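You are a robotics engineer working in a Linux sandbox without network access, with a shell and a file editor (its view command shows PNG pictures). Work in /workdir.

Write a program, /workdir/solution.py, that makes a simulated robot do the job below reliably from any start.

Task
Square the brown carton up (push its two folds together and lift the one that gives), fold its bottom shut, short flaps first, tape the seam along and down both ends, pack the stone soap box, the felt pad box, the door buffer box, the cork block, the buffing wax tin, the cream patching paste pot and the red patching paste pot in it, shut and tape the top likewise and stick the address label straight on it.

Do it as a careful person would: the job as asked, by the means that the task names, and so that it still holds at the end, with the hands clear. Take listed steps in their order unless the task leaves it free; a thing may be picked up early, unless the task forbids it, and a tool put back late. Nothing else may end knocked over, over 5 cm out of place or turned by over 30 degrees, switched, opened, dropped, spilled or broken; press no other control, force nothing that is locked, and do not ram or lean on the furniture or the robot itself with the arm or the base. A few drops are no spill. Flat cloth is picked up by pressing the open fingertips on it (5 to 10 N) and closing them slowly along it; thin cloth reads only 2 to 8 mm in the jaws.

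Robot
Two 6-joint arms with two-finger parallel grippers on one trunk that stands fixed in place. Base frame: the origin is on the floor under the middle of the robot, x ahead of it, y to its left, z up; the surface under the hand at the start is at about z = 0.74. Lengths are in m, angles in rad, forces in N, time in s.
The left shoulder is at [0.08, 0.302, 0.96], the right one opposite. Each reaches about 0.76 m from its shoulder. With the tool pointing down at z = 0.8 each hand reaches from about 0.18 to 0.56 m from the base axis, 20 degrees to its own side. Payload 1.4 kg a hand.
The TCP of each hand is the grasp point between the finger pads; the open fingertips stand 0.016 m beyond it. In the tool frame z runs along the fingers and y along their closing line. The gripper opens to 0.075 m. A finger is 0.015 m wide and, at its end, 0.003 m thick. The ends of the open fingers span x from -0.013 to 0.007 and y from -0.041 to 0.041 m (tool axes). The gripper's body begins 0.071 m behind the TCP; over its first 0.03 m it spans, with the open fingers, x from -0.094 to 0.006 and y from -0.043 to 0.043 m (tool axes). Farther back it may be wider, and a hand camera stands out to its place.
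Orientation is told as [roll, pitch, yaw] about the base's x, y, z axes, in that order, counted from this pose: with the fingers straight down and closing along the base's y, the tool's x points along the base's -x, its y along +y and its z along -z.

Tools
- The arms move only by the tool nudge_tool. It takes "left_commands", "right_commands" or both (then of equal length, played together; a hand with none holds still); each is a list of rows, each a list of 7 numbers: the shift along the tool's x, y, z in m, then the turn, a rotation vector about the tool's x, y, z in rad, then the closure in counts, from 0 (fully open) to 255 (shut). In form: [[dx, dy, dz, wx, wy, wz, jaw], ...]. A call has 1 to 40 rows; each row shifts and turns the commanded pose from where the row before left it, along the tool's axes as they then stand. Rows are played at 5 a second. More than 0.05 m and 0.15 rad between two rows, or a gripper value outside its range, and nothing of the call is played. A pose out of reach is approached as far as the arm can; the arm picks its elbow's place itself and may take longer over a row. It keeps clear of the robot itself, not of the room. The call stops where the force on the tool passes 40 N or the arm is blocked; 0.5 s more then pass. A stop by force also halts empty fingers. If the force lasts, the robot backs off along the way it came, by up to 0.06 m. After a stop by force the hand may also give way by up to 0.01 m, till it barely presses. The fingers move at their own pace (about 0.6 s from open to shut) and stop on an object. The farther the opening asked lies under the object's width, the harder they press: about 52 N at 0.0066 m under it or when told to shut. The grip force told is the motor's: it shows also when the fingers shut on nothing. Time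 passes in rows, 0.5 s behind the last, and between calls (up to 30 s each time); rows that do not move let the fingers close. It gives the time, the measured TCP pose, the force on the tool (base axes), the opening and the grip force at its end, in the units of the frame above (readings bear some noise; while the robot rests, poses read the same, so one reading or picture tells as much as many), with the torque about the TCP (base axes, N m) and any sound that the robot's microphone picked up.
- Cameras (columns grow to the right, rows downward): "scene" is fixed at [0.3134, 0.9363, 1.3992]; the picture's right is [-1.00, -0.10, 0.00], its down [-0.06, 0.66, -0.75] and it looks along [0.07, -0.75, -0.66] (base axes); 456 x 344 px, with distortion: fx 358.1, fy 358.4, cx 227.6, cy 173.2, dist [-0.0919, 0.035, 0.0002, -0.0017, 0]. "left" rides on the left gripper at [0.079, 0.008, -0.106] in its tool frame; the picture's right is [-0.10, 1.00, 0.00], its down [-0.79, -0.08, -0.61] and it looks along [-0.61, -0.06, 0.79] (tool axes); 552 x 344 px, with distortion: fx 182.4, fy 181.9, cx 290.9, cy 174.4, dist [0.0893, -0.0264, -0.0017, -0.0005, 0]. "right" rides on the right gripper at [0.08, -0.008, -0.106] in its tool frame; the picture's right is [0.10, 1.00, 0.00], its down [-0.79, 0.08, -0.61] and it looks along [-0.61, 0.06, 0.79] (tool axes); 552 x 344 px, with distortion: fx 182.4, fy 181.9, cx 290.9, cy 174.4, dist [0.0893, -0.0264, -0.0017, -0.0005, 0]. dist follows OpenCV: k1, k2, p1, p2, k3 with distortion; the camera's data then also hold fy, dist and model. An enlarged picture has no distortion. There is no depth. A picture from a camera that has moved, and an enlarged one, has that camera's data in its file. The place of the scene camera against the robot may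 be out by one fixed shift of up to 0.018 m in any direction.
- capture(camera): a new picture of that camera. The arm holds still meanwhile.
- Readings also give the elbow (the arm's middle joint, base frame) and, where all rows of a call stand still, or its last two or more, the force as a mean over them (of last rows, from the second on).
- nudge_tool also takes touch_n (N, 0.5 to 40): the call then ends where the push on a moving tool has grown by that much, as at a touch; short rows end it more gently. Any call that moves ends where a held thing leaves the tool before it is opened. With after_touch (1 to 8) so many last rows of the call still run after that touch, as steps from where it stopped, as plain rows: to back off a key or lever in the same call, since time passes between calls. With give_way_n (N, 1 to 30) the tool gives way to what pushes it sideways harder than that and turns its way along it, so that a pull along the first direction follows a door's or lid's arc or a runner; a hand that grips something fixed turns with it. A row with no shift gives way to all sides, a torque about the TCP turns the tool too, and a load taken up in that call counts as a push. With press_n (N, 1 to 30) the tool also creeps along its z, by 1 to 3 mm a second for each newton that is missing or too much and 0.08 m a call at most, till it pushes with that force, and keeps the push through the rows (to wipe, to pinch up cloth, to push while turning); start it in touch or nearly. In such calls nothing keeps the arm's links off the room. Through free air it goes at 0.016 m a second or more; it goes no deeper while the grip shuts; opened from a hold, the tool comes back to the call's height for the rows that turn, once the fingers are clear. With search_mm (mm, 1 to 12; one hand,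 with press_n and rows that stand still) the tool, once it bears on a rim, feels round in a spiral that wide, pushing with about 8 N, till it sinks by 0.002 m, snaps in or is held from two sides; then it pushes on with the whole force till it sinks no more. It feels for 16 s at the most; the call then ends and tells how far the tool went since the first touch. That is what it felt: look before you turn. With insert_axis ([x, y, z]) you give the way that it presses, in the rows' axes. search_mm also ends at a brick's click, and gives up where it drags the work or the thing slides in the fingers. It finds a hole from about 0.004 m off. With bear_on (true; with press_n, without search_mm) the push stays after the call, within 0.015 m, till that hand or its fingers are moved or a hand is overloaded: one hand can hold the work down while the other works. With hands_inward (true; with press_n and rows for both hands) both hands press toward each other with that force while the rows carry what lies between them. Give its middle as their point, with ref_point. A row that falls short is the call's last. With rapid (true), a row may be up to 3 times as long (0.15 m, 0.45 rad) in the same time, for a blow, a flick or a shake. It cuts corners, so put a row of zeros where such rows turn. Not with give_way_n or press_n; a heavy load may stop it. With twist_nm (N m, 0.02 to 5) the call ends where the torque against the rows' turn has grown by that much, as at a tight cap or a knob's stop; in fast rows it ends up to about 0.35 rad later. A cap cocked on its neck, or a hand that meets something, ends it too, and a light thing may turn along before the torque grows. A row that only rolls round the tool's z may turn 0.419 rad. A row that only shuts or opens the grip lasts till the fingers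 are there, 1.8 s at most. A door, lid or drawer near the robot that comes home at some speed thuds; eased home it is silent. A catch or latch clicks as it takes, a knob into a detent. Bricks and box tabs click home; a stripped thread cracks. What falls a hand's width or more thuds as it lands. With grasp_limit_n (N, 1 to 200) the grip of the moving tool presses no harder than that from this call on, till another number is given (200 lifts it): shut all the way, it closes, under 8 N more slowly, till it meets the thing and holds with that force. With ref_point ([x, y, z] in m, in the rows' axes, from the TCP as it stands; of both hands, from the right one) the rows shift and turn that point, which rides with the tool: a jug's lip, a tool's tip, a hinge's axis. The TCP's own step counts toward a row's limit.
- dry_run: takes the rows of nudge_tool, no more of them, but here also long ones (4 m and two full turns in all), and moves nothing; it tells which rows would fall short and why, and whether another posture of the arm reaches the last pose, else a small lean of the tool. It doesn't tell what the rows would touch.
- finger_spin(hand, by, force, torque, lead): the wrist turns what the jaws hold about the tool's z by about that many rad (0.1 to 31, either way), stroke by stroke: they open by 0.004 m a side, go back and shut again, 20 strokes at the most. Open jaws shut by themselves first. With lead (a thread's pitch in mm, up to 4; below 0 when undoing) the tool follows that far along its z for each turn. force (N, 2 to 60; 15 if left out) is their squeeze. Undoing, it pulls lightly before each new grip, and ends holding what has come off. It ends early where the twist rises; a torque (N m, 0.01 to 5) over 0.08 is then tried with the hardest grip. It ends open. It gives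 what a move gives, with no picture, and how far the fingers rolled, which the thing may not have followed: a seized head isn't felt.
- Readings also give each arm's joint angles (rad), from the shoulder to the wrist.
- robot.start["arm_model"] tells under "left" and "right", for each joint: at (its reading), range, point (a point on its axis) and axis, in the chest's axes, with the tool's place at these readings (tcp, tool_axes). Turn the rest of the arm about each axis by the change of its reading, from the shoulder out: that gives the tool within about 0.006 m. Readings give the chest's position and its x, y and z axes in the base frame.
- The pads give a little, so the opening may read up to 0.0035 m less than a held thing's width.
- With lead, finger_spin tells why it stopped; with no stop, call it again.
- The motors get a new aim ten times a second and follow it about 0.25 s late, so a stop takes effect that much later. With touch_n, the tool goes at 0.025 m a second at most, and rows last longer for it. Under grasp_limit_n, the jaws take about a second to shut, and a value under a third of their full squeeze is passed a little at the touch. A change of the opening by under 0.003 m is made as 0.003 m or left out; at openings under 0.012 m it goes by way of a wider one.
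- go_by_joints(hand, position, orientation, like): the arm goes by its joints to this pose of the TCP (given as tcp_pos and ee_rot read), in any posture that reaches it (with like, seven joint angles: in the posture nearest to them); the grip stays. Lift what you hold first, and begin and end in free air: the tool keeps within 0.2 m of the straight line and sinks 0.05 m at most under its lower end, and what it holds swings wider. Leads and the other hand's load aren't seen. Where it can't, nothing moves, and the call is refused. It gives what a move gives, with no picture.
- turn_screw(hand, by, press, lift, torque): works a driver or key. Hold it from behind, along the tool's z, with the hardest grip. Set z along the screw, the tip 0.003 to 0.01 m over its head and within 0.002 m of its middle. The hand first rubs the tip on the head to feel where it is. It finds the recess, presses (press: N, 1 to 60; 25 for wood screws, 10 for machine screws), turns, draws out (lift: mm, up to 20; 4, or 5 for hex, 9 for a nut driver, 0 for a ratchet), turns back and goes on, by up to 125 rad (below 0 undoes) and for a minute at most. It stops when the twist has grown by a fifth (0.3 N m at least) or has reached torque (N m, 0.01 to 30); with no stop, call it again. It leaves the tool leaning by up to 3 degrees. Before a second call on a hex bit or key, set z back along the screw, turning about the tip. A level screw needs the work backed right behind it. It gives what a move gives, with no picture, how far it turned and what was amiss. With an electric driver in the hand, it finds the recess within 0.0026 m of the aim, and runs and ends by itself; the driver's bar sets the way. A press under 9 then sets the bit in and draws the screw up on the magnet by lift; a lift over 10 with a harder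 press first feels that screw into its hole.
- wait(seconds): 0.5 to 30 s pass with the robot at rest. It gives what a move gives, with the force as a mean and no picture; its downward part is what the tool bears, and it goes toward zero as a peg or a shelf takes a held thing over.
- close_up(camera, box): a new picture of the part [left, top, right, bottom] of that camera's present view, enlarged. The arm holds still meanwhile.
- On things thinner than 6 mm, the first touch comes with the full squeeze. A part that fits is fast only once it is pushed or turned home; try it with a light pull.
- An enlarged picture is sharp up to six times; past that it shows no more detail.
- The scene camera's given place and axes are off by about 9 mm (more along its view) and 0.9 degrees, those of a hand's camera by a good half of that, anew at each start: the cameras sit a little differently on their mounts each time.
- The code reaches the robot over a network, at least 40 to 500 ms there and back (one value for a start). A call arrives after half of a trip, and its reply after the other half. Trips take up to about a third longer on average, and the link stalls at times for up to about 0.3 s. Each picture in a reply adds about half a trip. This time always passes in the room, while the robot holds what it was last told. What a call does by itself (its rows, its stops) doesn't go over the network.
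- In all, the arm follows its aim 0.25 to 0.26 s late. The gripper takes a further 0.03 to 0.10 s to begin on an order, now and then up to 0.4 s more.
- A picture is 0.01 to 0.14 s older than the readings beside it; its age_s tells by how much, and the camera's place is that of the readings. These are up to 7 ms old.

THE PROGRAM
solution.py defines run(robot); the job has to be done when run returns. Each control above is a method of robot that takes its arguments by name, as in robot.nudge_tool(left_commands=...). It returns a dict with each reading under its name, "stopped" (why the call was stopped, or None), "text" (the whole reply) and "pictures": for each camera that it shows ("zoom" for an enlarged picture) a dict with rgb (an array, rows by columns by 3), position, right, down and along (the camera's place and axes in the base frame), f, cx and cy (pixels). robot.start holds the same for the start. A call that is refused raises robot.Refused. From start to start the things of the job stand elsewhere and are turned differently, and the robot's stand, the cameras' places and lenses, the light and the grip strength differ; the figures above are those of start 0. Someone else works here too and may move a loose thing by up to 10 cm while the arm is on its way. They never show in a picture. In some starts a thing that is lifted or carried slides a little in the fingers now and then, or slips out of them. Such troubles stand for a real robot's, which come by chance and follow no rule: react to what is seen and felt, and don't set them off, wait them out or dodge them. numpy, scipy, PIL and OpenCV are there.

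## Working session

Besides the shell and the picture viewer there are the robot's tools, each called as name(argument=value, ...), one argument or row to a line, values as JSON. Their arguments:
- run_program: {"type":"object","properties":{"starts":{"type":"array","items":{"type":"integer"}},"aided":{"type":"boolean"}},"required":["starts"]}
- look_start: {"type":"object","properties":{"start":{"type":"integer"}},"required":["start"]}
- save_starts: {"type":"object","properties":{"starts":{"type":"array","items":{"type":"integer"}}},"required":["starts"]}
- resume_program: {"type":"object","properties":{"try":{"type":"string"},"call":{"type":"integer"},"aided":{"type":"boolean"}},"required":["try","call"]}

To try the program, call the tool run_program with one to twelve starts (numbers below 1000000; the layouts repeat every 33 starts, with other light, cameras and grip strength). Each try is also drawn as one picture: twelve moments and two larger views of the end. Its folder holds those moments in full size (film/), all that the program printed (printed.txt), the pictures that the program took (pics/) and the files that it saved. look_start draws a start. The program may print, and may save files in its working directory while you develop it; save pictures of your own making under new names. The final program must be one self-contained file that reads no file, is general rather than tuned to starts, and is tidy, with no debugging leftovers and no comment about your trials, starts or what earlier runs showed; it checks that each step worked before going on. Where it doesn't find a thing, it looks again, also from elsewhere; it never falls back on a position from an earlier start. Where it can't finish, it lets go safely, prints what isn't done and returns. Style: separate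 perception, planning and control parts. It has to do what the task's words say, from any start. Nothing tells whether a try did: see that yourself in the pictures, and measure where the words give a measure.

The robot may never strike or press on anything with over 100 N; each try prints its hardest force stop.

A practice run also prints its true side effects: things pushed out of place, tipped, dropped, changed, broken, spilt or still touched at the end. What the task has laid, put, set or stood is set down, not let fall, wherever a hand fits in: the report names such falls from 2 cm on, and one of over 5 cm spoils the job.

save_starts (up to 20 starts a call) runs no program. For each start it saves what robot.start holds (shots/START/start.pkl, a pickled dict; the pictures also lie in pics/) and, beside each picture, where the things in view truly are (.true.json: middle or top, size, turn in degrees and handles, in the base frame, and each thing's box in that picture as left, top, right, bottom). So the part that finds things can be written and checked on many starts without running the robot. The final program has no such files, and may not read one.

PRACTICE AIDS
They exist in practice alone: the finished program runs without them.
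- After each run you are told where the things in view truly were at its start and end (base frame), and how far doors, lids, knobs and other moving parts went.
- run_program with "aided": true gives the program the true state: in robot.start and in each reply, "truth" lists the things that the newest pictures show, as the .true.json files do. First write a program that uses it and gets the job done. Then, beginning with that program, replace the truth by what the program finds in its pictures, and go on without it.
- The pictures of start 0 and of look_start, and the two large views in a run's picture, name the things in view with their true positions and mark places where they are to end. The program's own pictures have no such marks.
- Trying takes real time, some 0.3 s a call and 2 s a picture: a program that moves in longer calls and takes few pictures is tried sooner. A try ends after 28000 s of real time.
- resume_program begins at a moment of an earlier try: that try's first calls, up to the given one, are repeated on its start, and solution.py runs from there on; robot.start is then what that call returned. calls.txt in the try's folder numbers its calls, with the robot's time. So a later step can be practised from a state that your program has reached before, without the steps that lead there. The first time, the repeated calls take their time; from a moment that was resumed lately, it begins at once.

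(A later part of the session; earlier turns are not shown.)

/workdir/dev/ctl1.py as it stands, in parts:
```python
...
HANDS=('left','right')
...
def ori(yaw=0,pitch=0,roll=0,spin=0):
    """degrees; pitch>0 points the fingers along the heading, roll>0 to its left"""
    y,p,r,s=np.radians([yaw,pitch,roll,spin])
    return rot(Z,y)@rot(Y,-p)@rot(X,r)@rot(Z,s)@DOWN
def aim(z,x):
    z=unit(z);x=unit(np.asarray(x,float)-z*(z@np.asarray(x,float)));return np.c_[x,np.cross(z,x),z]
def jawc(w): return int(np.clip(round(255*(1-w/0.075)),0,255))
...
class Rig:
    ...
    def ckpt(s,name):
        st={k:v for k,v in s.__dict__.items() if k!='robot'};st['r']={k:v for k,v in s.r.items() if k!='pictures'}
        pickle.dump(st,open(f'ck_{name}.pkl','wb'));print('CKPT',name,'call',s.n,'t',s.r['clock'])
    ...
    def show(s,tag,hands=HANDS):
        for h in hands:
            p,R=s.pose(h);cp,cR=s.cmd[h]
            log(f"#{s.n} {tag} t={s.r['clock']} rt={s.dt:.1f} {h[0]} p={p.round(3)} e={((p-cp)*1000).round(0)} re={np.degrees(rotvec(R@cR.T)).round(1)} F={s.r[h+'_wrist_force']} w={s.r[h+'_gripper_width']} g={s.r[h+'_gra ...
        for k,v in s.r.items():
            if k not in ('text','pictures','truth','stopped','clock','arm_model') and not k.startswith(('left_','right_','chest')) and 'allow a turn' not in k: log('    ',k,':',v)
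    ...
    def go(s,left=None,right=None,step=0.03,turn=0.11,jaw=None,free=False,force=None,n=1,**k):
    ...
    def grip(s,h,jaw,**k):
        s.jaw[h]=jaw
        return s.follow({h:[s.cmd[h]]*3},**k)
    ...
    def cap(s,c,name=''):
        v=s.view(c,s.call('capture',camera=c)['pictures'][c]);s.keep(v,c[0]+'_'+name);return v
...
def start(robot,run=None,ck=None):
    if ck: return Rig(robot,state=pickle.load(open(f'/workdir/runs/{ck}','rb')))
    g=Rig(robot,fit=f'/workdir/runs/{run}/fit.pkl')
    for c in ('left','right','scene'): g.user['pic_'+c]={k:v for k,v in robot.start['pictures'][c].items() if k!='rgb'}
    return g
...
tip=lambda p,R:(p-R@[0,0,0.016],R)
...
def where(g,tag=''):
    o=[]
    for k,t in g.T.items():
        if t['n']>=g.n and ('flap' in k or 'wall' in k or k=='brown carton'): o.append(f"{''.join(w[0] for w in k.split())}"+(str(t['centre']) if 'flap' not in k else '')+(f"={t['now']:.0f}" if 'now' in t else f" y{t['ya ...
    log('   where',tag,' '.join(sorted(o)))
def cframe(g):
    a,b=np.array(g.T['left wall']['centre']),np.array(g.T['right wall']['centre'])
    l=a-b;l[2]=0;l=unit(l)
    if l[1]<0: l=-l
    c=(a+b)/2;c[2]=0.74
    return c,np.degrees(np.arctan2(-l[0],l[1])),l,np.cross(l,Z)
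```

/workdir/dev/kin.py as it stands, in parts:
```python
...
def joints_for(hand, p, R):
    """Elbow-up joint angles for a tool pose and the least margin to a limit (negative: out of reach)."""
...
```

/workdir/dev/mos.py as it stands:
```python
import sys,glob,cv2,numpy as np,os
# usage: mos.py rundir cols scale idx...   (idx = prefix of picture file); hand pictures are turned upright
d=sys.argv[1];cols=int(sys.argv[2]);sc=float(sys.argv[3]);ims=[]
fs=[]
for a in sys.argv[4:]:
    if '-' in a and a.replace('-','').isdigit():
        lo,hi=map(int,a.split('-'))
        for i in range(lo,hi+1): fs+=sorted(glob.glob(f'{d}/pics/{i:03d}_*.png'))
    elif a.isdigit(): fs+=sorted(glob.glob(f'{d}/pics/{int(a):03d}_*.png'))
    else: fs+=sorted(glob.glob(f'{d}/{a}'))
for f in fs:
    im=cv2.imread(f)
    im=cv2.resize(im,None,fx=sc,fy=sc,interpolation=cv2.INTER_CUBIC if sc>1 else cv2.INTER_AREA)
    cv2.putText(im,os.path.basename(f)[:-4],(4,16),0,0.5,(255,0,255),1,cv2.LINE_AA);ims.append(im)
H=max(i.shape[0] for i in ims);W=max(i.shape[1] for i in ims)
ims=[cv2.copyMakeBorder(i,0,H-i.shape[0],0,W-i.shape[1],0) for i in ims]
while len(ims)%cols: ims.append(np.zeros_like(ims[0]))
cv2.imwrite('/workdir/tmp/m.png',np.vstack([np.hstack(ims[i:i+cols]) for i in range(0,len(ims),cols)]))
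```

```bash
cd /workdir/dev; cat >> ctl1.py <<'EOF'
def axes(a):
    l=rot(Z,np.radians(a))@Y;return l,np.cross(l,Z)
def flap_pinch(E,a,th,gam,psi=35,d=0.022,back=0.0):
    l,f=axes(a);t,gm,ps=np.radians([th,gam,psi])
    ft=f*np.cos(t)-Z*np.sin(t);ut=Z*np.cos(t)+f*np.sin(t)
    fd=-f*np.cos(gm)+Z*np.sin(gm)
    H=np.asarray(E,float)-ft*0.1765+ut*0.155
    z=-(fd*np.cos(ps)+l*np.sin(ps))
    return H+fd*(0.0755-d)-z*back,aim(z,l)
EOF
cat > t2.py <<'EOF'
from ctl1 import *
for psi in (25,35,45):
 for c in ((0.45,0.0),(0.45,-0.05),(0.48,0.05)):
  for a in (0,20,35,50):
    l,f=axes(a);E=np.array([*c,0.74])-f*0.078
    o=[joints_for('left',*flap_pinch(E,a,th,gm,psi))[1] for th,gm in ((77,92),(90,92),(90,100))]
    E=np.array([*c,0.74])+f*0.126
    o+=[joints_for('left',*flap_pinch(E,a,0,gm,psi,back=b))[1] for gm,b in ((20,0),(20,.06))]
    print(psi,c,a,np.round(o,2))
EOF
python t2.py
```

```text
25 (0.45, 0.0) 0 [-0.34 -0.54 -0.86  0.53  0.38]
25 (0.45, 0.0) 20 [-0.11 -0.22 -0.47  0.52  0.42]
25 (0.45, 0.0) 35 [ 0.05  0.03 -0.14  0.34  0.29]
25 (0.45, 0.0) 50 [ 0.18  0.27  0.19  0.06 -0.35]
25 (0.45, -0.05) 0 [-0.56 -0.75 -1.07  0.73  0.58]
25 (0.45, -0.05) 20 [-0.33 -0.42 -0.65  0.49  0.4 ]
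25 (0.45, -0.05) 35 [-0.18 -0.18 -0.32  0.32  0.29]
25 (0.45, -0.05) 50 [-0.06  0.06  0.01 -0.48 -0.75]
25 (0.48, 0.05) 0 [-0.39 -0.61 -0.95  0.41  0.24]
25 (0.48, 0.05) 20 [-0.16 -0.3  -0.58  0.63  0.51]
25 (0.48, 0.05) 35 [ 0.01 -0.05 -0.26  0.41  0.33]
25 (0.48, 0.05) 50 [0.15 0.19 0.07 0.29 0.23]
35 (0.45, 0.0) 0 [-0.11 -0.32 -0.64  0.42  0.24]
35 (0.45, 0.0) 20 [ 0.22  0.1  -0.14  0.69  0.56]
35 (0.45, 0.0) 35 [0.43 0.41 0.24 0.44 0.35]
35 (0.45, 0.0) 50 [0.59 0.68 0.6  0.28 0.25]
35 (0.45, -0.05) 0 [-0.3  -0.51 -0.82  0.6   0.42]
35 (0.45, -0.05) 20 [ 0.02 -0.08 -0.31  0.64  0.53]
35 (0.45, -0.05) 35 [0.22 0.22 0.08 0.41 0.33]
35 (0.45, -0.05) 50 [ 0.36  0.47  0.43  0.2  -0.05]
35 (0.48, 0.05) 0 [-0.21 -0.43 -0.77  0.32  0.13]
35 (0.48, 0.05) 20 [ 0.14 -0.01 -0.29  0.63  0.49]
35 (0.48, 0.05) 35 [0.37 0.3  0.09 0.54 0.43]
35 (0.48, 0.05) 50 [0.55 0.59 0.47 0.34 0.27]
45 (0.45, 0.0) 0 [ 0.13 -0.09 -0.41  0.34  0.13]
45 (0.45, 0.0) 20 [0.58 0.44 0.2  0.59 0.48]
45 (0.45, 0.0) 35 [0.83 0.8  0.63 0.59 0.47]
45 (0.45, 0.0) 50 [1.01 1.09 1.02 0.36 0.28]
45 (0.45, -0.05) 0 [-0.03 -0.25 -0.55  0.45  0.3 ]
45 (0.45, -0.05) 20 [0.39 0.28 0.06 0.7  0.68]
45 (0.45, -0.05) 35 [0.63 0.62 0.49 0.55 0.44]
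45 (0.45, -0.05) 50 [0.78 0.9  0.86 0.34 0.26]
45 (0.48, 0.05) 0 [-0.03 -0.25 -0.59  0.27  0.06]
45 (0.48, 0.05) 20 [0.46 0.29 0.02 0.49 0.32]
45 (0.48, 0.05) 35 [0.75 0.67 0.47 0.7  0.58]
45 (0.48, 0.05) 50 [0.97 0.99 0.88 0.45 0.35]
```

```bash
cd /workdir; cat > solution.py <<'EOF'
import sys; sys.path.insert(0,'/workdir/dev')
from ctl1 import *
def run(robot):
    g=start(robot,ck='011_start9/ck_sq.pkl')
    c=np.array([0.482,0.049,0.74]);a=-2;l,f=axes(a);E0=c+f*0.126;psi=40
    g.go(right=([0.36,-0.25,0.98],ori(20,35,0)),left=([0.36,0.2,1.0],ori(-40,45,0,-30)),jaw=0,grasp_limit_n=200)
    g.go(left=flap_pinch(E0,a,0,20,psi,back=0.07),jaw=jawc(0.06));g.show('pre',['left'])
    g.cap('left')
    g.go(left=flap_pinch(E0,a,0,20,psi),step=0.015);g.show('in',['left']);where(g)
    g.grip('left',255,grasp_limit_n=30);g.show('pinch',['left']);where(g)
    a1=32;l1,f1=axes(a1);E1=np.array([0.46,0.0,0.74])-f1*0.078
    for th,gm,s,z in ((15,28,0.15,0.004),(30,45,0.4,0.006),(45,60,0.7,0.006),(60,75,0.9,0.005),(75,90,1,0.002),(83,92,1,0),(90,92,1,0)):
        g.go(left=flap_pinch(E0+(E1-E0)*s+Z*z,a+(a1-a)*s,th,gm,psi),step=0.02,turn=0.08);g.show(f'{th}',['left']);where(g)
    g.cap('scene')
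    g.grip('left',jawc(0.04));where(g)
    g.go(left=flap_pinch(E1,a1,90,92,psi,back=0.06));where(g)
    g.cap('scene');g.cap('right')
    g.ckpt('stand')
EOF
```

```text
(no output)
```

resume_program(
  try="runs/011_start9",
  call=67,
  aided=true,
)

```text
start 9: the program ran to its end; ended at 151 s after 17 calls; force stops 0; side effects: none; picture: runs/022_start9/film.png
truly, at the start (base frame, m): brown carton middle [0.498, -0.03, 0.742], turned -98.0 degrees; stone soap box middle [0.429, 0.272, 0.754], turned -140.0 degrees; brown carton inside top [0.454, -0.024, 0.818], turned -98.0 degrees; felt pad box middle [0.559, 0.254, 0.756], turned 136.0 degrees; door buffer box middle [0.51, 0.42, 0.752], turned 135.0 degrees; cork block middle [0.682, 0.232, 0.753], turned 36.0 degrees; buffing wax tin middle [0.374, 0.162, 0.755], turned 38.0 degrees; patching paste pot middle [0.417, 0.404, 0.76], turned 57.0 degrees; patching paste pot middle [0.702, 0.341, 0.76], turned -101.0 degrees; address label middle [0.611, -0.557, 0.815], turned -79.0 degrees; brown carton front bottom flap middle [0.41, -0.018, 0.742], turned to 0.0 degrees (shut 90.0, open 0.0); brown carton back bottom flap middle [0.389, -0.166, 0.751], turned to 0.0 degrees (shut 90.0, open 0.0); brown carton left bottom flap middle [0.419, 0.016, 0.748], turned to 0.0 degrees (shut 90.0, open 0.0); brown carton back wall middle [0.477, -0.179, 0.751], turned to 178.0 degrees (shut 90.0, open 0.0); brown carton left wall middle [0.503, 0.005, 0.748], turned to 2.0 degrees (shut 90.0, open 0.0); brown carton right wall middle [0.472, -0.214, 0.744], turned to 2.0 degrees (shut 90.0, open 0.0)
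truly, at the end (base frame, m): brown carton middle [0.382, -0.042, 0.866], turned -57.0 degrees; brown carton inside top [0.446, 0.0, 0.911], turned -57.0 degrees; buffing wax tin middle [0.375, 0.202, 0.755], turned 35.0 degrees; patching paste pot middle [0.417, 0.404, 0.76], turned 57.0 degrees; patching paste pot middle [0.702, 0.341, 0.76], turned -101.0 degrees; address label middle [0.611, -0.557, 0.815], turned -79.0 degrees; brown carton back bottom flap middle [0.517, 0.031, 0.955], turned to -0.2 degrees (shut 90.0, open 0.0); brown carton left bottom flap middle [0.388, 0.087, 0.951], turned to 1.3 degrees (shut 90.0, open 0.0); brown carton back wall middle [0.517, 0.031, 0.866], turned to 95.1 degrees (shut 90.0, open 0.0); brown carton front bottom flap middle [0.382, -0.042, 0.955], turned to 0.2 degrees (shut 90.0, open 0.0); brown carton right bottom flap middle [0.511, -0.099, 0.951], turned to 0.0 degrees (shut 90.0, open 0.0); brown carton right wall middle [0.511, -0.099, 0.866], turned to 84.9 degrees (shut 90.0, open 0.0); brown carton back top flap middle [0.517, 0.031, 0.778], turned to 0.5 degrees (shut 90.0, open 0.0); brown carton front top flap middle [0.382, -0.042, 0.778], turned to 1.0 degrees (shut 90.0, open 0.0); brown carton right top flap middle [0.511, -0.099, 0.782], turned to 0.0 degrees (shut 90.0, open 0.0); red tape gun middle [0.506, -0.37, 0.769], turned 5.0 degrees
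truly, parts that move: brown carton front bottom flap turns from 90 (shut) to 0 (open) degrees: 0 at the start, 0 to 0.2 on the way, 0.2 at the end; brown carton back bottom flap turns from 90 (shut) to 0 (open) degrees: 0 at the start, -12.6 to 0.1 on the way, -0.2 at the end; brown carton left bottom flap turns from 90 (shut) to 0 (open) degrees: 0 at the start, 0 to 1.3 on the way, 1.3 at the end; brown carton back wall turns from 90 (shut) to 0 (open) degrees: 178 at the start, 90.6 to 178 on the way, 95.1 at the end; brown carton left wall turns from 90 (shut) to 0 (open) degrees: 2 at the start, 2 to 89.4 on the way, 89.4 at the end; brown carton right wall turns from 90 (shut) to 0 (open) degrees: 2 at the start, 2 to 89.4 on the way, 84.9 at the end; brown carton back top flap turns from 90 (shut) to 0 (open) degrees: 0 at the start, 0 to 0.5 on the way, 0.5 at the end; brown carton right top flap turns from 90 (shut) to 0 (open) degrees: 0 at the start, 0 to 0 on the way, 0 at the end
CKPT stand call 84 t 150.2
```

```bash
cd /workdir; cat runs/022_start9/log.txt | cut -c1-200; python dev/mos.py runs/022_start9 2 1.3 'v/*.png'
```

```text
#69 pre t=131.0 rt=3.0 l p=[0.331 0.101 0.923] e=[-1.  2. -8.] re=[1.  1.5 0.1] F=[1.6, 1.6, 3.2] w=0.0596 g=0.0
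#71 in t=132.9 rt=2.4 l p=[0.38  0.053 0.911] e=[-1.  1. -3.] re=[0.2 0.1 0. ] F=[-2.9, 3.1, 4.2] w=0.0596 g=0.0
   where  bbf=0 bc[0.482, 0.049, 0.742] y-92.0 t0 btf=0 bw[0.482, 0.047, 0.895]=91 fbf=0 ftf=0 lbf=1 rbf=0 rtf=0 rw[0.479, -0.064, 0.819]=89
#72 pinch t=136.3 rt=6.8 l p=[0.385 0.049 0.925] e=[ 4. -3. 12.] re=[-0.8 -2.9  0.1] F=[-0.5, 1.0, 1.2] w=0.003 g=34.4
   where  bbf=-13 bc[0.48, 0.049, 0.745] y-91.0 t4 btf=0 bw[0.49, 0.043, 0.899]=92 fbf=0 ftf=4 lbf=1 rbf=0 rtf=0 rw[0.483, -0.066, 0.822]=88
#73 15 t=138.0 rt=3.7 l p=[0.401 0.02  0.969] e=[ 2. -2.  5.] re=[-0.5 -1.5 -0.6] F=[0.5, 0.0, -3.4] w=0.003 g=33.0
   where  bbf=-4 bc[0.447, 0.027, 0.784] y-87.0 t21 btf=0 bw[0.503, 0.017, 0.927]=95 fbf=0 ftf=3 lbf=1 rbf=0 rtf=0 rw[0.481, -0.09, 0.855]=85
#74 30 t=139.8 rt=3.7 l p=[ 0.414 -0.013  1.007] e=[ 3. -0.  1.] re=[ 0.1 -1.  -0.5] F=[-2.6, 4.9, -2.0] w=0.003 g=33.2
   where  bbf=-2 bc[0.397, -0.014, 0.822] y-78.0 t41 btf=0 bw[0.497, -0.005, 0.938]=94 fbf=0 ftf=2 lbf=1 rbf=0 rtf=0 rw[0.47, -0.119, 0.88]=86
#75 45 t=141.4 rt=3.2 l p=[ 0.417 -0.032  1.022] e=[-2. -1. -4.] re=[ 0.4  0.2 -0.5] F=[-6.6, 5.6, -4.4] w=0.003 g=32.8
   where  bbf=-2 bc[0.348, -0.054, 0.847] y-68.0 t57 btf=0 bw[0.472, -0.018, 0.93]=94 fbf=0 ftf=2 lbf=1 rbf=0 rtf=0 rw[0.451, -0.14, 0.888]=86
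#76 60 t=143.0 rt=3.8 l p=[ 0.441 -0.015  1.021] e=[-2.  2. -6.] re=[ 0.8  0.5 -0. ] F=[-6.9, 4.9, -5.0] w=0.003 g=33.0
   where  bbf=-2 bc[0.337, -0.065, 0.867] y-61.0 t72 btf=0 bw[0.47, -0.005, 0.915]=94 fbf=0 ftf=1 lbf=1 rbf=0 rtf=0 rw[0.457, -0.132, 0.889]=86
#77 75 t=144.6 rt=3.3 l p=[0.482 0.018 1.001] e=[-0.  4. -5.] re=[1.1 0.  0.6] F=[-8.5, 4.6, -5.6] w=0.003 g=33.8
   where  bbf=-2 bc[0.351, -0.057, 0.879] y-57.0 t86 btf=0 bw[0.485, 0.017, 0.889]=94 fbf=0 ftf=1 lbf=1 rbf=0 rtf=0 rw[0.48, -0.114, 0.882]=86
#78 83 t=145.8 rt=2.5 l p=[0.507 0.034 0.984] e=[-1.  5. -3.] re=[1.  0.2 0.3] F=[-9.9, 4.1, -5.1] w=0.003 g=32.8
   where  bbf=-2 bc[0.371, -0.043, 0.869] y-57.0 t89 btf=0 bw[0.506, 0.031, 0.871]=94 fbf=0 ftf=1 lbf=1 rbf=0 rtf=0 rw[0.499, -0.1, 0.867]=86
#79 90 t=147.0 rt=2.6 l p=[0.522 0.041 0.98 ] e=[-4. -1. 10.] re=[-0.6 -0.4  0.6] F=[-10.0, 2.1, 0.4] w=0.003 g=33.4
   where  bbf=0 bc[0.385, -0.04, 0.871] y-57.0 t92 btf=0 bw[0.52, 0.033, 0.867]=95 fbf=0 ftf=1 lbf=1 rbf=0 rtf=0 rw[0.514, -0.097, 0.869]=85
   where  bbf=-0 bc[0.382, -0.042, 0.866] y-57.0 t90 btf=0 bw[0.517, 0.031, 0.866]=95 fbf=0 ftf=1 lbf=1 rbf=0 rtf=0 rw[0.511, -0.099, 0.866]=85
   where  bbf=-0 bc[0.382, -0.042, 0.866] y-57.0 t90 btf=0 bw[0.517, 0.031, 0.866]=95 fbf=0 ftf=1 lbf=1 rbf=0 rtf=0 rw[0.511, -0.099, 0.866]=85
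```

View /workdir/tmp/m.png

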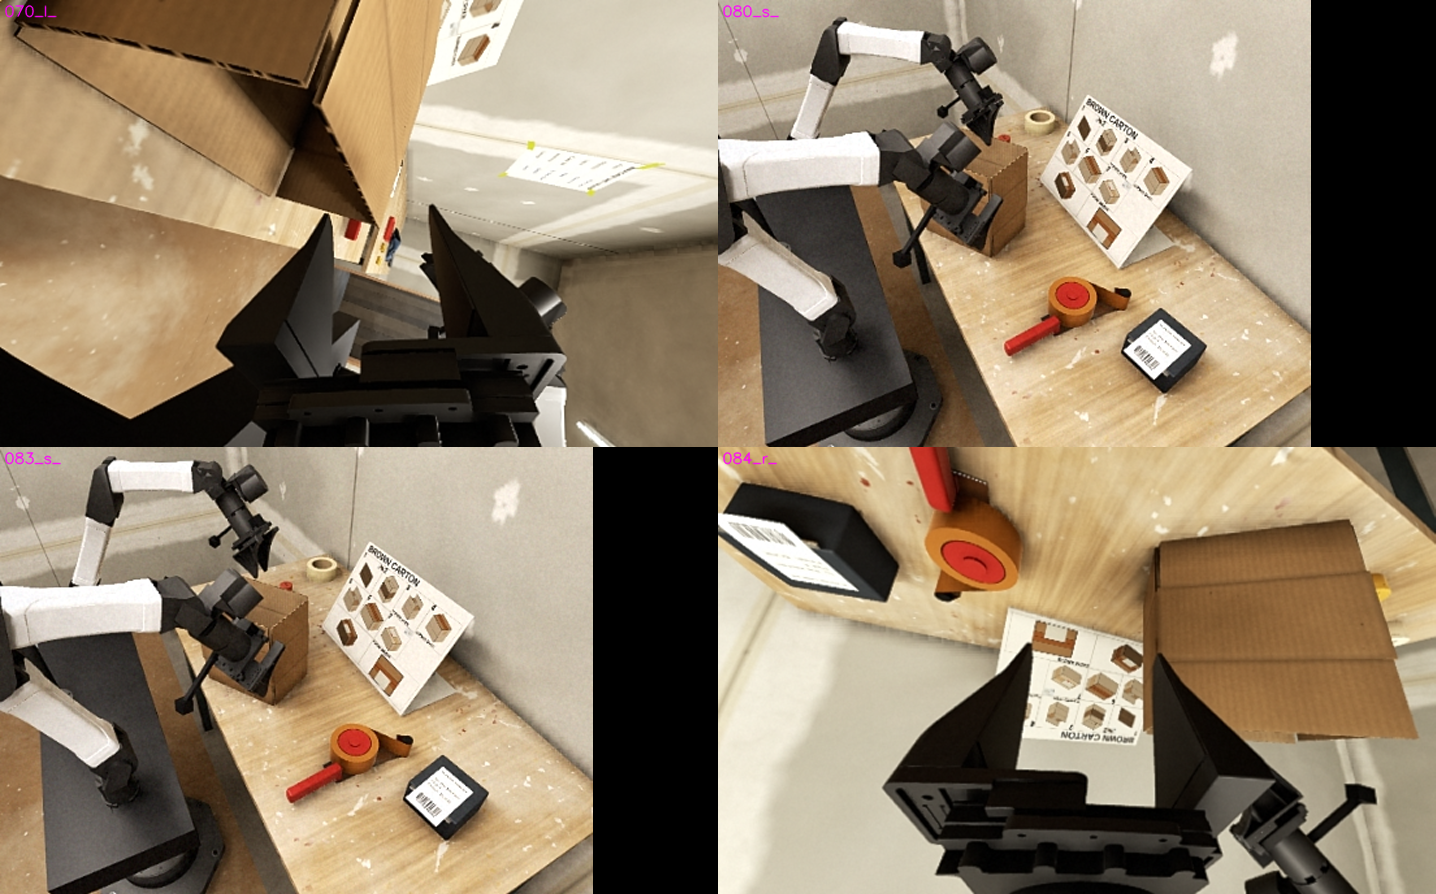

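```bash
cd /workdir/dev; cat >> ctl1.py <<'EOF'
def lean(l,f,out,back,x):
    """fingers down, hand leaning toward +l by out and toward -f by back (degrees)"""
    return aim(-Z-l*np.tan(np.radians(out))+f*np.tan(np.radians(back)),x)
def short_pose(h,c,a,al,hz,r=0.06,gap=0.0,out=30):
    l,f=axes(a);s=SIDE[h];t=np.radians(al)
    e=Z*np.cos(t)-s*l*np.sin(t);n=Z*np.sin(t)+s*l*np.cos(t)
    p=np.array([c[0],c[1],hz])+s*l*0.112+e*r+n*(0.003+gap)-s*f*0.015
    R=lean(s*l,f,out,0 if h=='left' else 20,s*l)
    return tip(p,R),-n
EOF
cat > t2.py <<'EOF'
from ctl1 import *
for c in ((0.45,0.0),(0.45,-0.05),(0.48,0.05),(0.48,-0.05)):
  for a in (20,35,45):
    print(c,a,[np.round([joints_for(h,*short_pose(h,c,a,al,0.9125,gap=g)[0])[1] for al,g in ((0,0.03),(0,0),(45,0),(90,0),(135,0))],2) for h in HANDS])
EOF
python t2.py
cd /workdir; cat > solution.py <<'EOF'
import sys; sys.path.insert(0,'/workdir/dev')
from ctl1 import *
def run(robot):
    g=start(robot,ck='022_start9/ck_stand.pkl')
    c,a,l,f=cframe(g);a=30.5;l,f=axes(a);hz=0.9125
    def both(al,**k): return {h:short_pose(h,c,a,al,hz,**k)[0] for h in HANDS}
    def F(al,m): return {h:short_pose(h,c,a,al,hz)[1]*m for h in HANDS}
    g.go(**both(0,r=0.11,gap=0.04,out=45),jaw=255,grasp_limit_n=200);g.show('above')
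    g.go(**both(0,gap=0.015));g.show('pre');where(g)
    for al in (0,20,40,60,80,100,120,135,145):
        g.go(**both(al),step=0.01,force=F(al,2));g.show(f'{al}');where(g)
        if al==100: g.cap('scene')
    for al in (120,100,80):
        g.go(**both(al),step=0.01,force=F(al,0));where(g,al)
    g.go(**both(30,r=0.1));where(g)
    g.cap('scene');g.cap('left')
    g.ckpt('short')
EOF
```

```text
(0.45, 0.0) 20 [array([0.57, 0.58, 0.64, 0.79, 0.96]), array([0.37, 0.45, 0.56, 0.61, 0.57])]
(0.45, 0.0) 35 [array([0.71, 0.71, 0.76, 0.9 , 1.08]), array([-0.11,  0.07,  0.25,  0.3 ,  0.26])]
(0.45, 0.0) 45 [array([0.75, 0.75, 0.79, 0.93, 1.11]), array([-0.36, -0.23, -0.01,  0.08,  0.05])]
(0.45, -0.05) 20 [array([0.61, 0.61, 0.64, 0.78, 0.96]), array([0.24, 0.32, 0.44, 0.49, 0.45])]
(0.45, -0.05) 35 [array([0.73, 0.72, 0.74, 0.87, 1.05]), array([-0.12,  0.02,  0.12,  0.18,  0.14])]
(0.45, -0.05) 45 [array([0.76, 0.74, 0.76, 0.88, 1.07]), array([-0.32, -0.31, -0.08, -0.04, -0.07])]
(0.48, 0.05) 20 [array([0.48, 0.5 , 0.57, 0.73, 0.89]), array([0.24, 0.26, 0.33, 0.5 , 0.64])]
(0.48, 0.05) 35 [array([0.65, 0.66, 0.72, 0.86, 1.04]), array([-0.33, -0.23, -0.05,  0.16,  0.29])]
(0.48, 0.05) 45 [array([0.72, 0.73, 0.77, 0.92, 1.1 ]), array([-0.71, -0.57, -0.33, -0.09, -0.  ])]
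(0.48, -0.05) 20 [array([0.57, 0.56, 0.58, 0.69, 0.89]), array([0.23, 0.31, 0.42, 0.47, 0.43])]
(0.48, -0.05) 35 [array([0.71, 0.69, 0.69, 0.82, 1.  ]), array([-0.24, -0.21,  0.1 ,  0.15,  0.11])]
(0.48, -0.05) 45 [array([0.74, 0.72, 0.72, 0.84, 1.03]), array([-0.58, -0.4 , -0.24, -0.06, -0.09])]
```

resume_program(
  try="runs/022_start9",
  call=84,
  aided=true,
)

```text
start 9: the program ran to its end; ended at 174 s after 18 calls; force stops 0; side effects: none; picture: runs/023_start9/film.png
truly, at the start (base frame, m): brown carton middle [0.498, -0.03, 0.742], turned -98.0 degrees; stone soap box middle [0.429, 0.272, 0.754], turned -140.0 degrees; brown carton inside top [0.454, -0.024, 0.818], turned -98.0 degrees; felt pad box middle [0.559, 0.254, 0.756], turned 136.0 degrees; door buffer box middle [0.51, 0.42, 0.752], turned 135.0 degrees; cork block middle [0.682, 0.232, 0.753], turned 36.0 degrees; buffing wax tin middle [0.374, 0.162, 0.755], turned 38.0 degrees; patching paste pot middle [0.417, 0.404, 0.76], turned 57.0 degrees; patching paste pot middle [0.702, 0.341, 0.76], turned -101.0 degrees; address label middle [0.611, -0.557, 0.815], turned -79.0 degrees; brown carton front bottom flap middle [0.41, -0.018, 0.742], turned to 0.0 degrees (shut 90.0, open 0.0); brown carton back bottom flap middle [0.389, -0.166, 0.751], turned to 0.0 degrees (shut 90.0, open 0.0); brown carton left bottom flap middle [0.419, 0.016, 0.748], turned to 0.0 degrees (shut 90.0, open 0.0); brown carton back wall middle [0.477, -0.179, 0.751], turned to 178.0 degrees (shut 90.0, open 0.0); brown carton left wall middle [0.503, 0.005, 0.748], turned to 2.0 degrees (shut 90.0, open 0.0); brown carton right wall middle [0.472, -0.214, 0.744], turned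 to 2.0 degrees (shut 90.0, open 0.0)
truly, at the end (base frame, m): brown carton middle [0.388, -0.05, 0.866], turned -66.0 degrees; brown carton inside top [0.458, -0.018, 0.911], turned -66.0 degrees; felt pad box middle [0.559, 0.254, 0.756], turned 136.0 degrees; door buffer box middle [0.51, 0.42, 0.752], turned 135.0 degrees; cork block middle [0.682, 0.232, 0.753], turned 36.0 degrees; buffing wax tin middle [0.375, 0.202, 0.755], turned 35.0 degrees; patching paste pot middle [0.417, 0.404, 0.76], turned 57.0 degrees; patching paste pot middle [0.702, 0.341, 0.76], turned -101.0 degrees; address label middle [0.611, -0.557, 0.815], turned -79.0 degrees; brown carton back bottom flap middle [0.533, 0.006, 0.955], turned to -1.5 degrees (shut 90.0, open 0.0); brown carton left bottom flap middle [0.425, 0.052, 0.937], turned to 52.3 degrees (shut 90.0, open 0.0); brown carton right bottom flap middle [0.492, -0.09, 0.924], turned to 74.3 degrees (shut 90.0, open 0.0); brown carton front bottom flap middle [0.388, -0.05, 0.955], turned to -0.9 degrees (shut 90.0, open 0.0); brown carton left wall middle [0.414, 0.08, 0.866], turned to 87.0 degrees (shut 90.0, open 0.0); brown carton back wall middle [0.532, 0.006, 0.866], turned to 93.0 degrees (shut 90.0, open 0.0); brown carton right wall middle [0.506, -0.124, 0.866], turned to 87.0 degrees (shut 90.0, open 0.0)
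truly, parts that move: brown carton front bottom flap turns from 90 (shut) to 0 (open) degrees: 0 at the start, -0.9 to 0.2 on the way, -0.9 at the end; brown carton back bottom flap turns from 90 (shut) to 0 (open) degrees: 0 at the start, -12.6 to 0.3 on the way, -1.5 at the end; brown carton left bottom flap turns from 90 (shut) to 0 (open) degrees: 0 at the start, 0 to 93.5 on the way, 52.3 at the end; brown carton back wall turns from 90 (shut) to 0 (open) degrees: 178 at the start, 89.6 to 178 on the way, 93 at the end; brown carton left wall turns from 90 (shut) to 0 (open) degrees: 2 at the start, 2 to 90.4 on the way, 87 at the end; brown carton right wall turns from 90 (shut) to 0 (open) degrees: 2 at the start, 2 to 90.4 on the way, 87 at the end; brown carton back top flap turns from 90 (shut) to 0 (open) degrees: 0 at the start, 0 to 0 on the way, 0 at the end; brown carton right top flap turns from 90 (shut) to 0 (open) degrees: 0 at the start, 0 to 0 on the way, 0 at the end
CKPT short call 102 t 173.5
```

```bash
cd /workdir; cat runs/023_start9/log.txt | cut -c1-200; python dev/mos.py runs/023_start9 2 1.3 'v/*.png'
```

```text
  !! limit right 13 [0.   0.   0.   0.23 0.   0.  ]
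  !! limit right 14 [0.   0.   0.   0.28 0.   0.  ]
  !! limit right 15 [0.   0.   0.   0.34 0.   0.  ]
  !! limit right 16 [ 0.    0.    0.    0.4   0.   -0.05]
  !! limit right 17 [ 0.    0.    0.    0.4   0.   -0.05]
  CLIPPED ['row 14 (row 14: joint 4 at its end (1 is at the shoulder); short by 0.01 m and 0.017 rad)']
#85 above t=153.9 rt=3.7 l p=[0.42  0.15  1.029] e=[ 19. -16.  -5.] re=[0.9 1.2 0.4] F=[5.1, -1.7, 2.8] w=0.0 g=39.9
#85 above t=153.9 rt=3.7 r p=[ 0.578 -0.129  1.033] e=[0. 0. 0.] re=[0. 0. 0.] F=[-3.5, -0.9, -1.2] w=0.0 g=39.4
     right hand out of reach, approached as far as the arm can : row 14 (row 14: joint 4 at its end (1 is at the shoulder); short by 0.01 m and 0.017 rad)
  !! limit right 0 [0.   0.   0.   0.09 0.   0.  ]
  !! limit right 1 [0.   0.   0.   0.12 0.   0.  ]
  !! limit right 2 [0.   0.   0.   0.14 0.   0.  ]
  !! limit right 3 [0.   0.   0.   0.16 0.   0.  ]
  !! limit right 4 [0.   0.   0.   0.16 0.   0.  ]
#86 pre t=155.6 rt=2.0 l p=[0.439 0.126 0.983] e=[ 24. -16.  -3.] re=[ 0.4 -0.2  0.2] F=[-6.3, 3.1, -3.3] w=0.0 g=40.2
#86 pre t=155.6 rt=2.0 r p=[ 0.581 -0.073  0.985] e=[ 4. 10. -1.] re=[ 3.4 -6.9  1.7] F=[-1.3, -0.9, 1.7] w=0.0 g=39.5
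   where  bbf=-0 bc[0.383, -0.042, 0.866] y-57.0 t90 bw[0.519, 0.028, 0.866]=96 lbf=2 lw[0.391, 0.087, 0.866]=84 rbf=0 rw[0.512, -0.101, 0.866]=84
  !! limit right 0 [0.   0.   0.   0.14 0.   0.  ]
  !! limit right 1 [0.   0.   0.   0.13 0.   0.  ]
  !! limit right 2 [0.   0.   0.   0.13 0.   0.  ]
#87 0 t=156.8 rt=1.6 l p=[0.448 0.115 0.986] e=[ 24. -14.  -0.] re=[ 0.4 -0.1  0.2] F=[-8.5, 6.1, -3.6] w=0.0 g=39.6
#87 0 t=156.8 rt=1.6 r p=[ 0.585 -0.056  1.005] e=[15. 14. 19.] re=[  5.  -10.8   2. ] F=[6.0, -1.6, 4.0] w=0.0 g=39.3
   where  bbf=-1 bc[0.382, -0.053, 0.867] y-54.0 t90 bw[0.515, 0.025, 0.866]=96 lbf=9 lw[0.383, 0.077, 0.867]=84 rbf=11 rw[0.514, -0.105, 0.866]=84
  !! limit right 0 [0.   0.   0.   0.13 0.   0.  ]
  !! limit right 1 [0.   0.   0.   0.12 0.   0.  ]
  !! limit right 2 [0.   0.   0.   0.11 0.   0.  ]
  !! limit right 3 [0.   0.   0.   0.11 0.   0.  ]
#88 20 t=158.2 rt=2.0 l p=[0.454 0.102 0.983] e=[20. -9. -1.] re=[1.5 0.5 0.8] F=[-9.5, 6.7, -2.6] w=0.0 g=40.5
#88 20 t=158.2 rt=2.0 r p=[ 0.578 -0.042  1.004] e=[19. 10. 21.] re=[  4.8 -10.    1.8] F=[1.5, -3.0, 1.3] w=0.0 g=39.9
   where  bbf=-2 bc[0.382, -0.053, 0.866] y-54.0 t90 bw[0.515, 0.024, 0.866]=96 lbf=20 lw[0.383, 0.077, 0.866]=84 rbf=22 rw[0.514, -0.105, 0.866]=84
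  !! limit right 0 [0.  0.  0.  0.1 0.  0. ]
  !! limit right 1 [0.   0.   0.   0.09 0.   0.  ]
  !! limit right 2 [0.   0.   0.   0.08 0.   0.  ]
  !! limit right 3 [0.   0.   0.   0.08 0.   0.  ]
#89 40 t=159.6 rt=3.4 l p=[0.463 0.086 0.978] e=[20. -9.  4.] re=[1.4 0.2 1.1] F=[-9.6, 7.0, 1.2] w=0.0 g=40.0
#89 40 t=159.6 rt=3.4 r p=[ 0.564 -0.023  0.984] e=[14. 13. 10.] re=[ 3.7 -6.3  2. ] F=[-5.0, -4.3, -0.3] w=0.0 g=39.7
   where  bbf=-3 bc[0.382, -0.057, 0.866] y-56.0 t90 bw[0.517, 0.017, 0.866]=96 lbf=31 lw[0.387, 0.073, 0.866]=84 rbf=50 rw[0.513, -0.113, 0.866]=84
  !! limit right 0 [0.   0.   0.   0.07 0.   0.  ]
#90 60 t=161.0 rt=3.1 l p=[0.472 0.073 0.968] e=[ 22. -10.   9.] re=[ 0.8 -0.5  1.1] F=[-9.0, 5.7, 3.3] w=0.0 g=40.2
#90 60 t=161.0 rt=3.1 r p=[ 0.544 -0.018  0.972] e=[ 2.  6. 13.] re=[ 2.2 -3.2  1.9] F=[-8.7, -4.6, -2.2] w=0.0 g=39.6
   where  bbf=-6 bc[0.374, -0.064, 0.866] y-62.0 t90 bw[0.51, 0.009, 0.866]=90 lbf=46 lw[0.39, 0.071, 0.866]=90 rbf=84 rw[0.495, -0.126, 0.866]=90
#91 80 t=162.4 rt=2.8 l p=[0.481 0.065 0.954] e=[ 26. -10.  14.] re=[ 0.6 -2.1  1.2] F=[-1.0, 2.2, 7.6] w=0.0 g=39.8
#91 80 t=162.4 rt=2.8 r p=[ 0.533 -0.018  0.939] e=[-5. -1.  0.] re=[ 0.5 -0.4  1.4] F=[-3.7, -3.4, 0.2] w=0.0 g=39.6
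   where  bbf=-8 bc[0.377, -0.059, 0.871] y-62.0 t92 bw[0.514, 0.011, 0.866]=91 lbf=63 lw[0.393, 0.075, 0.869]=89 rbf=95 rw[0.498, -0.123, 0.869]=89
#92 100 t=163.8 rt=2.9 l p=[0.486 0.064 0.936] e=[ 31. -11.  17.] re=[ 0.3 -3.2  1.5] F=[0.1, 2.4, 8.2] w=0.0 g=40.1
#92 100 t=163.8 rt=2.9 r p=[ 0.534 -0.017  0.925] e=[-4. -1.  7.] re=[ 0.5 -0.7  1. ] F=[4.5, 0.3, 4.2] w=0.0 g=38.9
   where  bbf=-6 bc[0.38, -0.052, 0.877] y-62.0 t94 bw[0.519, 0.014, 0.866]=93 lbf=85 lw[0.397, 0.08, 0.872]=87 rbf=99 rw[0.502, -0.118, 0.872]=87
#94 120 t=165.4 rt=2.6 l p=[0.495 0.067 0.927] e=[ 43. -13.  28.] re=[-0.  -6.2  0.8] F=[3.3, -0.1, 12.5] w=0.0 g=39.9
#94 120 t=165.4 rt=2.6 r p=[ 0.536 -0.019  0.909] e=[-5.  2. 10.] re=[ 0.6 -1.1  1.4] F=[0.1, 1.1, 3.6] w=0.0 g=39.3
   where  bbf=-1 bc[0.389, -0.05, 0.884] y-62.0 t97 bw[0.525, 0.017, 0.865]=92 lbf=94 lw[0.405, 0.082, 0.875]=88 rbf=112 rw[0.51, -0.115, 0.875]=88
#95 135 t=166.6 rt=2.4 l p=[0.499 0.068 0.928] e=[ 52. -19.  42.] re=[-1.3 -9.7  0.3] F=[5.1, -2.8, 12.0] w=0.0 g=40.4
#95 135 t=166.6 rt=2.4 r p=[ 0.538 -0.026  0.885] e=[-7.  3. -0.] re=[0.5 0.1 1.6] F=[1.0, 1.6, 3.2] w=0.0 g=39.7
   where  bbf=-0 bc[0.392, -0.052, 0.884] y-62.0 t97 bw[0.527, 0.018, 0.865]=91 lbf=92 lw[0.407, 0.082, 0.875]=89 rbf=128 rw[0.512, -0.115, 0.875]=89
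#96 145 t=167.8 rt=2.3 l p=[0.503 0.07  0.927] e=[ 60. -25.  48.] re=[ -2.1 -12.   -0.1] F=[4.1, -2.8, 12.7] w=0.0 g=39.4
#96 145 t=167.8 rt=2.3 r p=[ 0.543 -0.032  0.877] e=[-7.  3. -2.] re=[0.7 0.3 1.5] F=[1.2, 2.0, 4.1] w=0.0 g=39.3
   where  bbf=0 bc[0.396, -0.053, 0.886] y-62.0 t98 bw[0.53, 0.02, 0.865]=90 lbf=91 lw[0.41, 0.082, 0.875]=90 rbf=137 rw[0.516, -0.115, 0.876]=90
   where 120 bbf=-2 bc[0.391, -0.048, 0.884] y-62.0 t97 bw[0.528, 0.019, 0.865]=93 lbf=93 lw[0.406, 0.084, 0.875]=87 rbf=117 rw[0.513, -0.113, 0.875]=87
   where 100 bbf=-3 bc[0.384, -0.051, 0.879] y-62.0 t95 bw[0.522, 0.015, 0.866]=93 lbf=90 lw[0.4, 0.081, 0.873]=87 rbf=106 rw[0.506, -0.117, 0.873]=87
   where 80 bbf=-2 bc[0.382, -0.051, 0.874] y-64.0 t93 bw[0.522, 0.01, 0.866]=93 lbf=73 lw[0.403, 0.08, 0.87]=87 rbf=93 rw[0.501, -0.121, 0.87]=87
  !! limit right 1 [0.  0.  0.  0.1 0.  0. ]
  !! limit right 2 [0.   0.   0.   0.14 0.   0.  ]
  !! limit right 3 [0.   0.   0.   0.14 0.   0.  ]
   where  bbf=-2 bc[0.388, -0.05, 0.866] y-66.0 t90 bw[0.532, 0.006, 0.866]=93 fbf=-1 lbf=52 lw[0.414, 0.08, 0.866]=87 rbf=74
```

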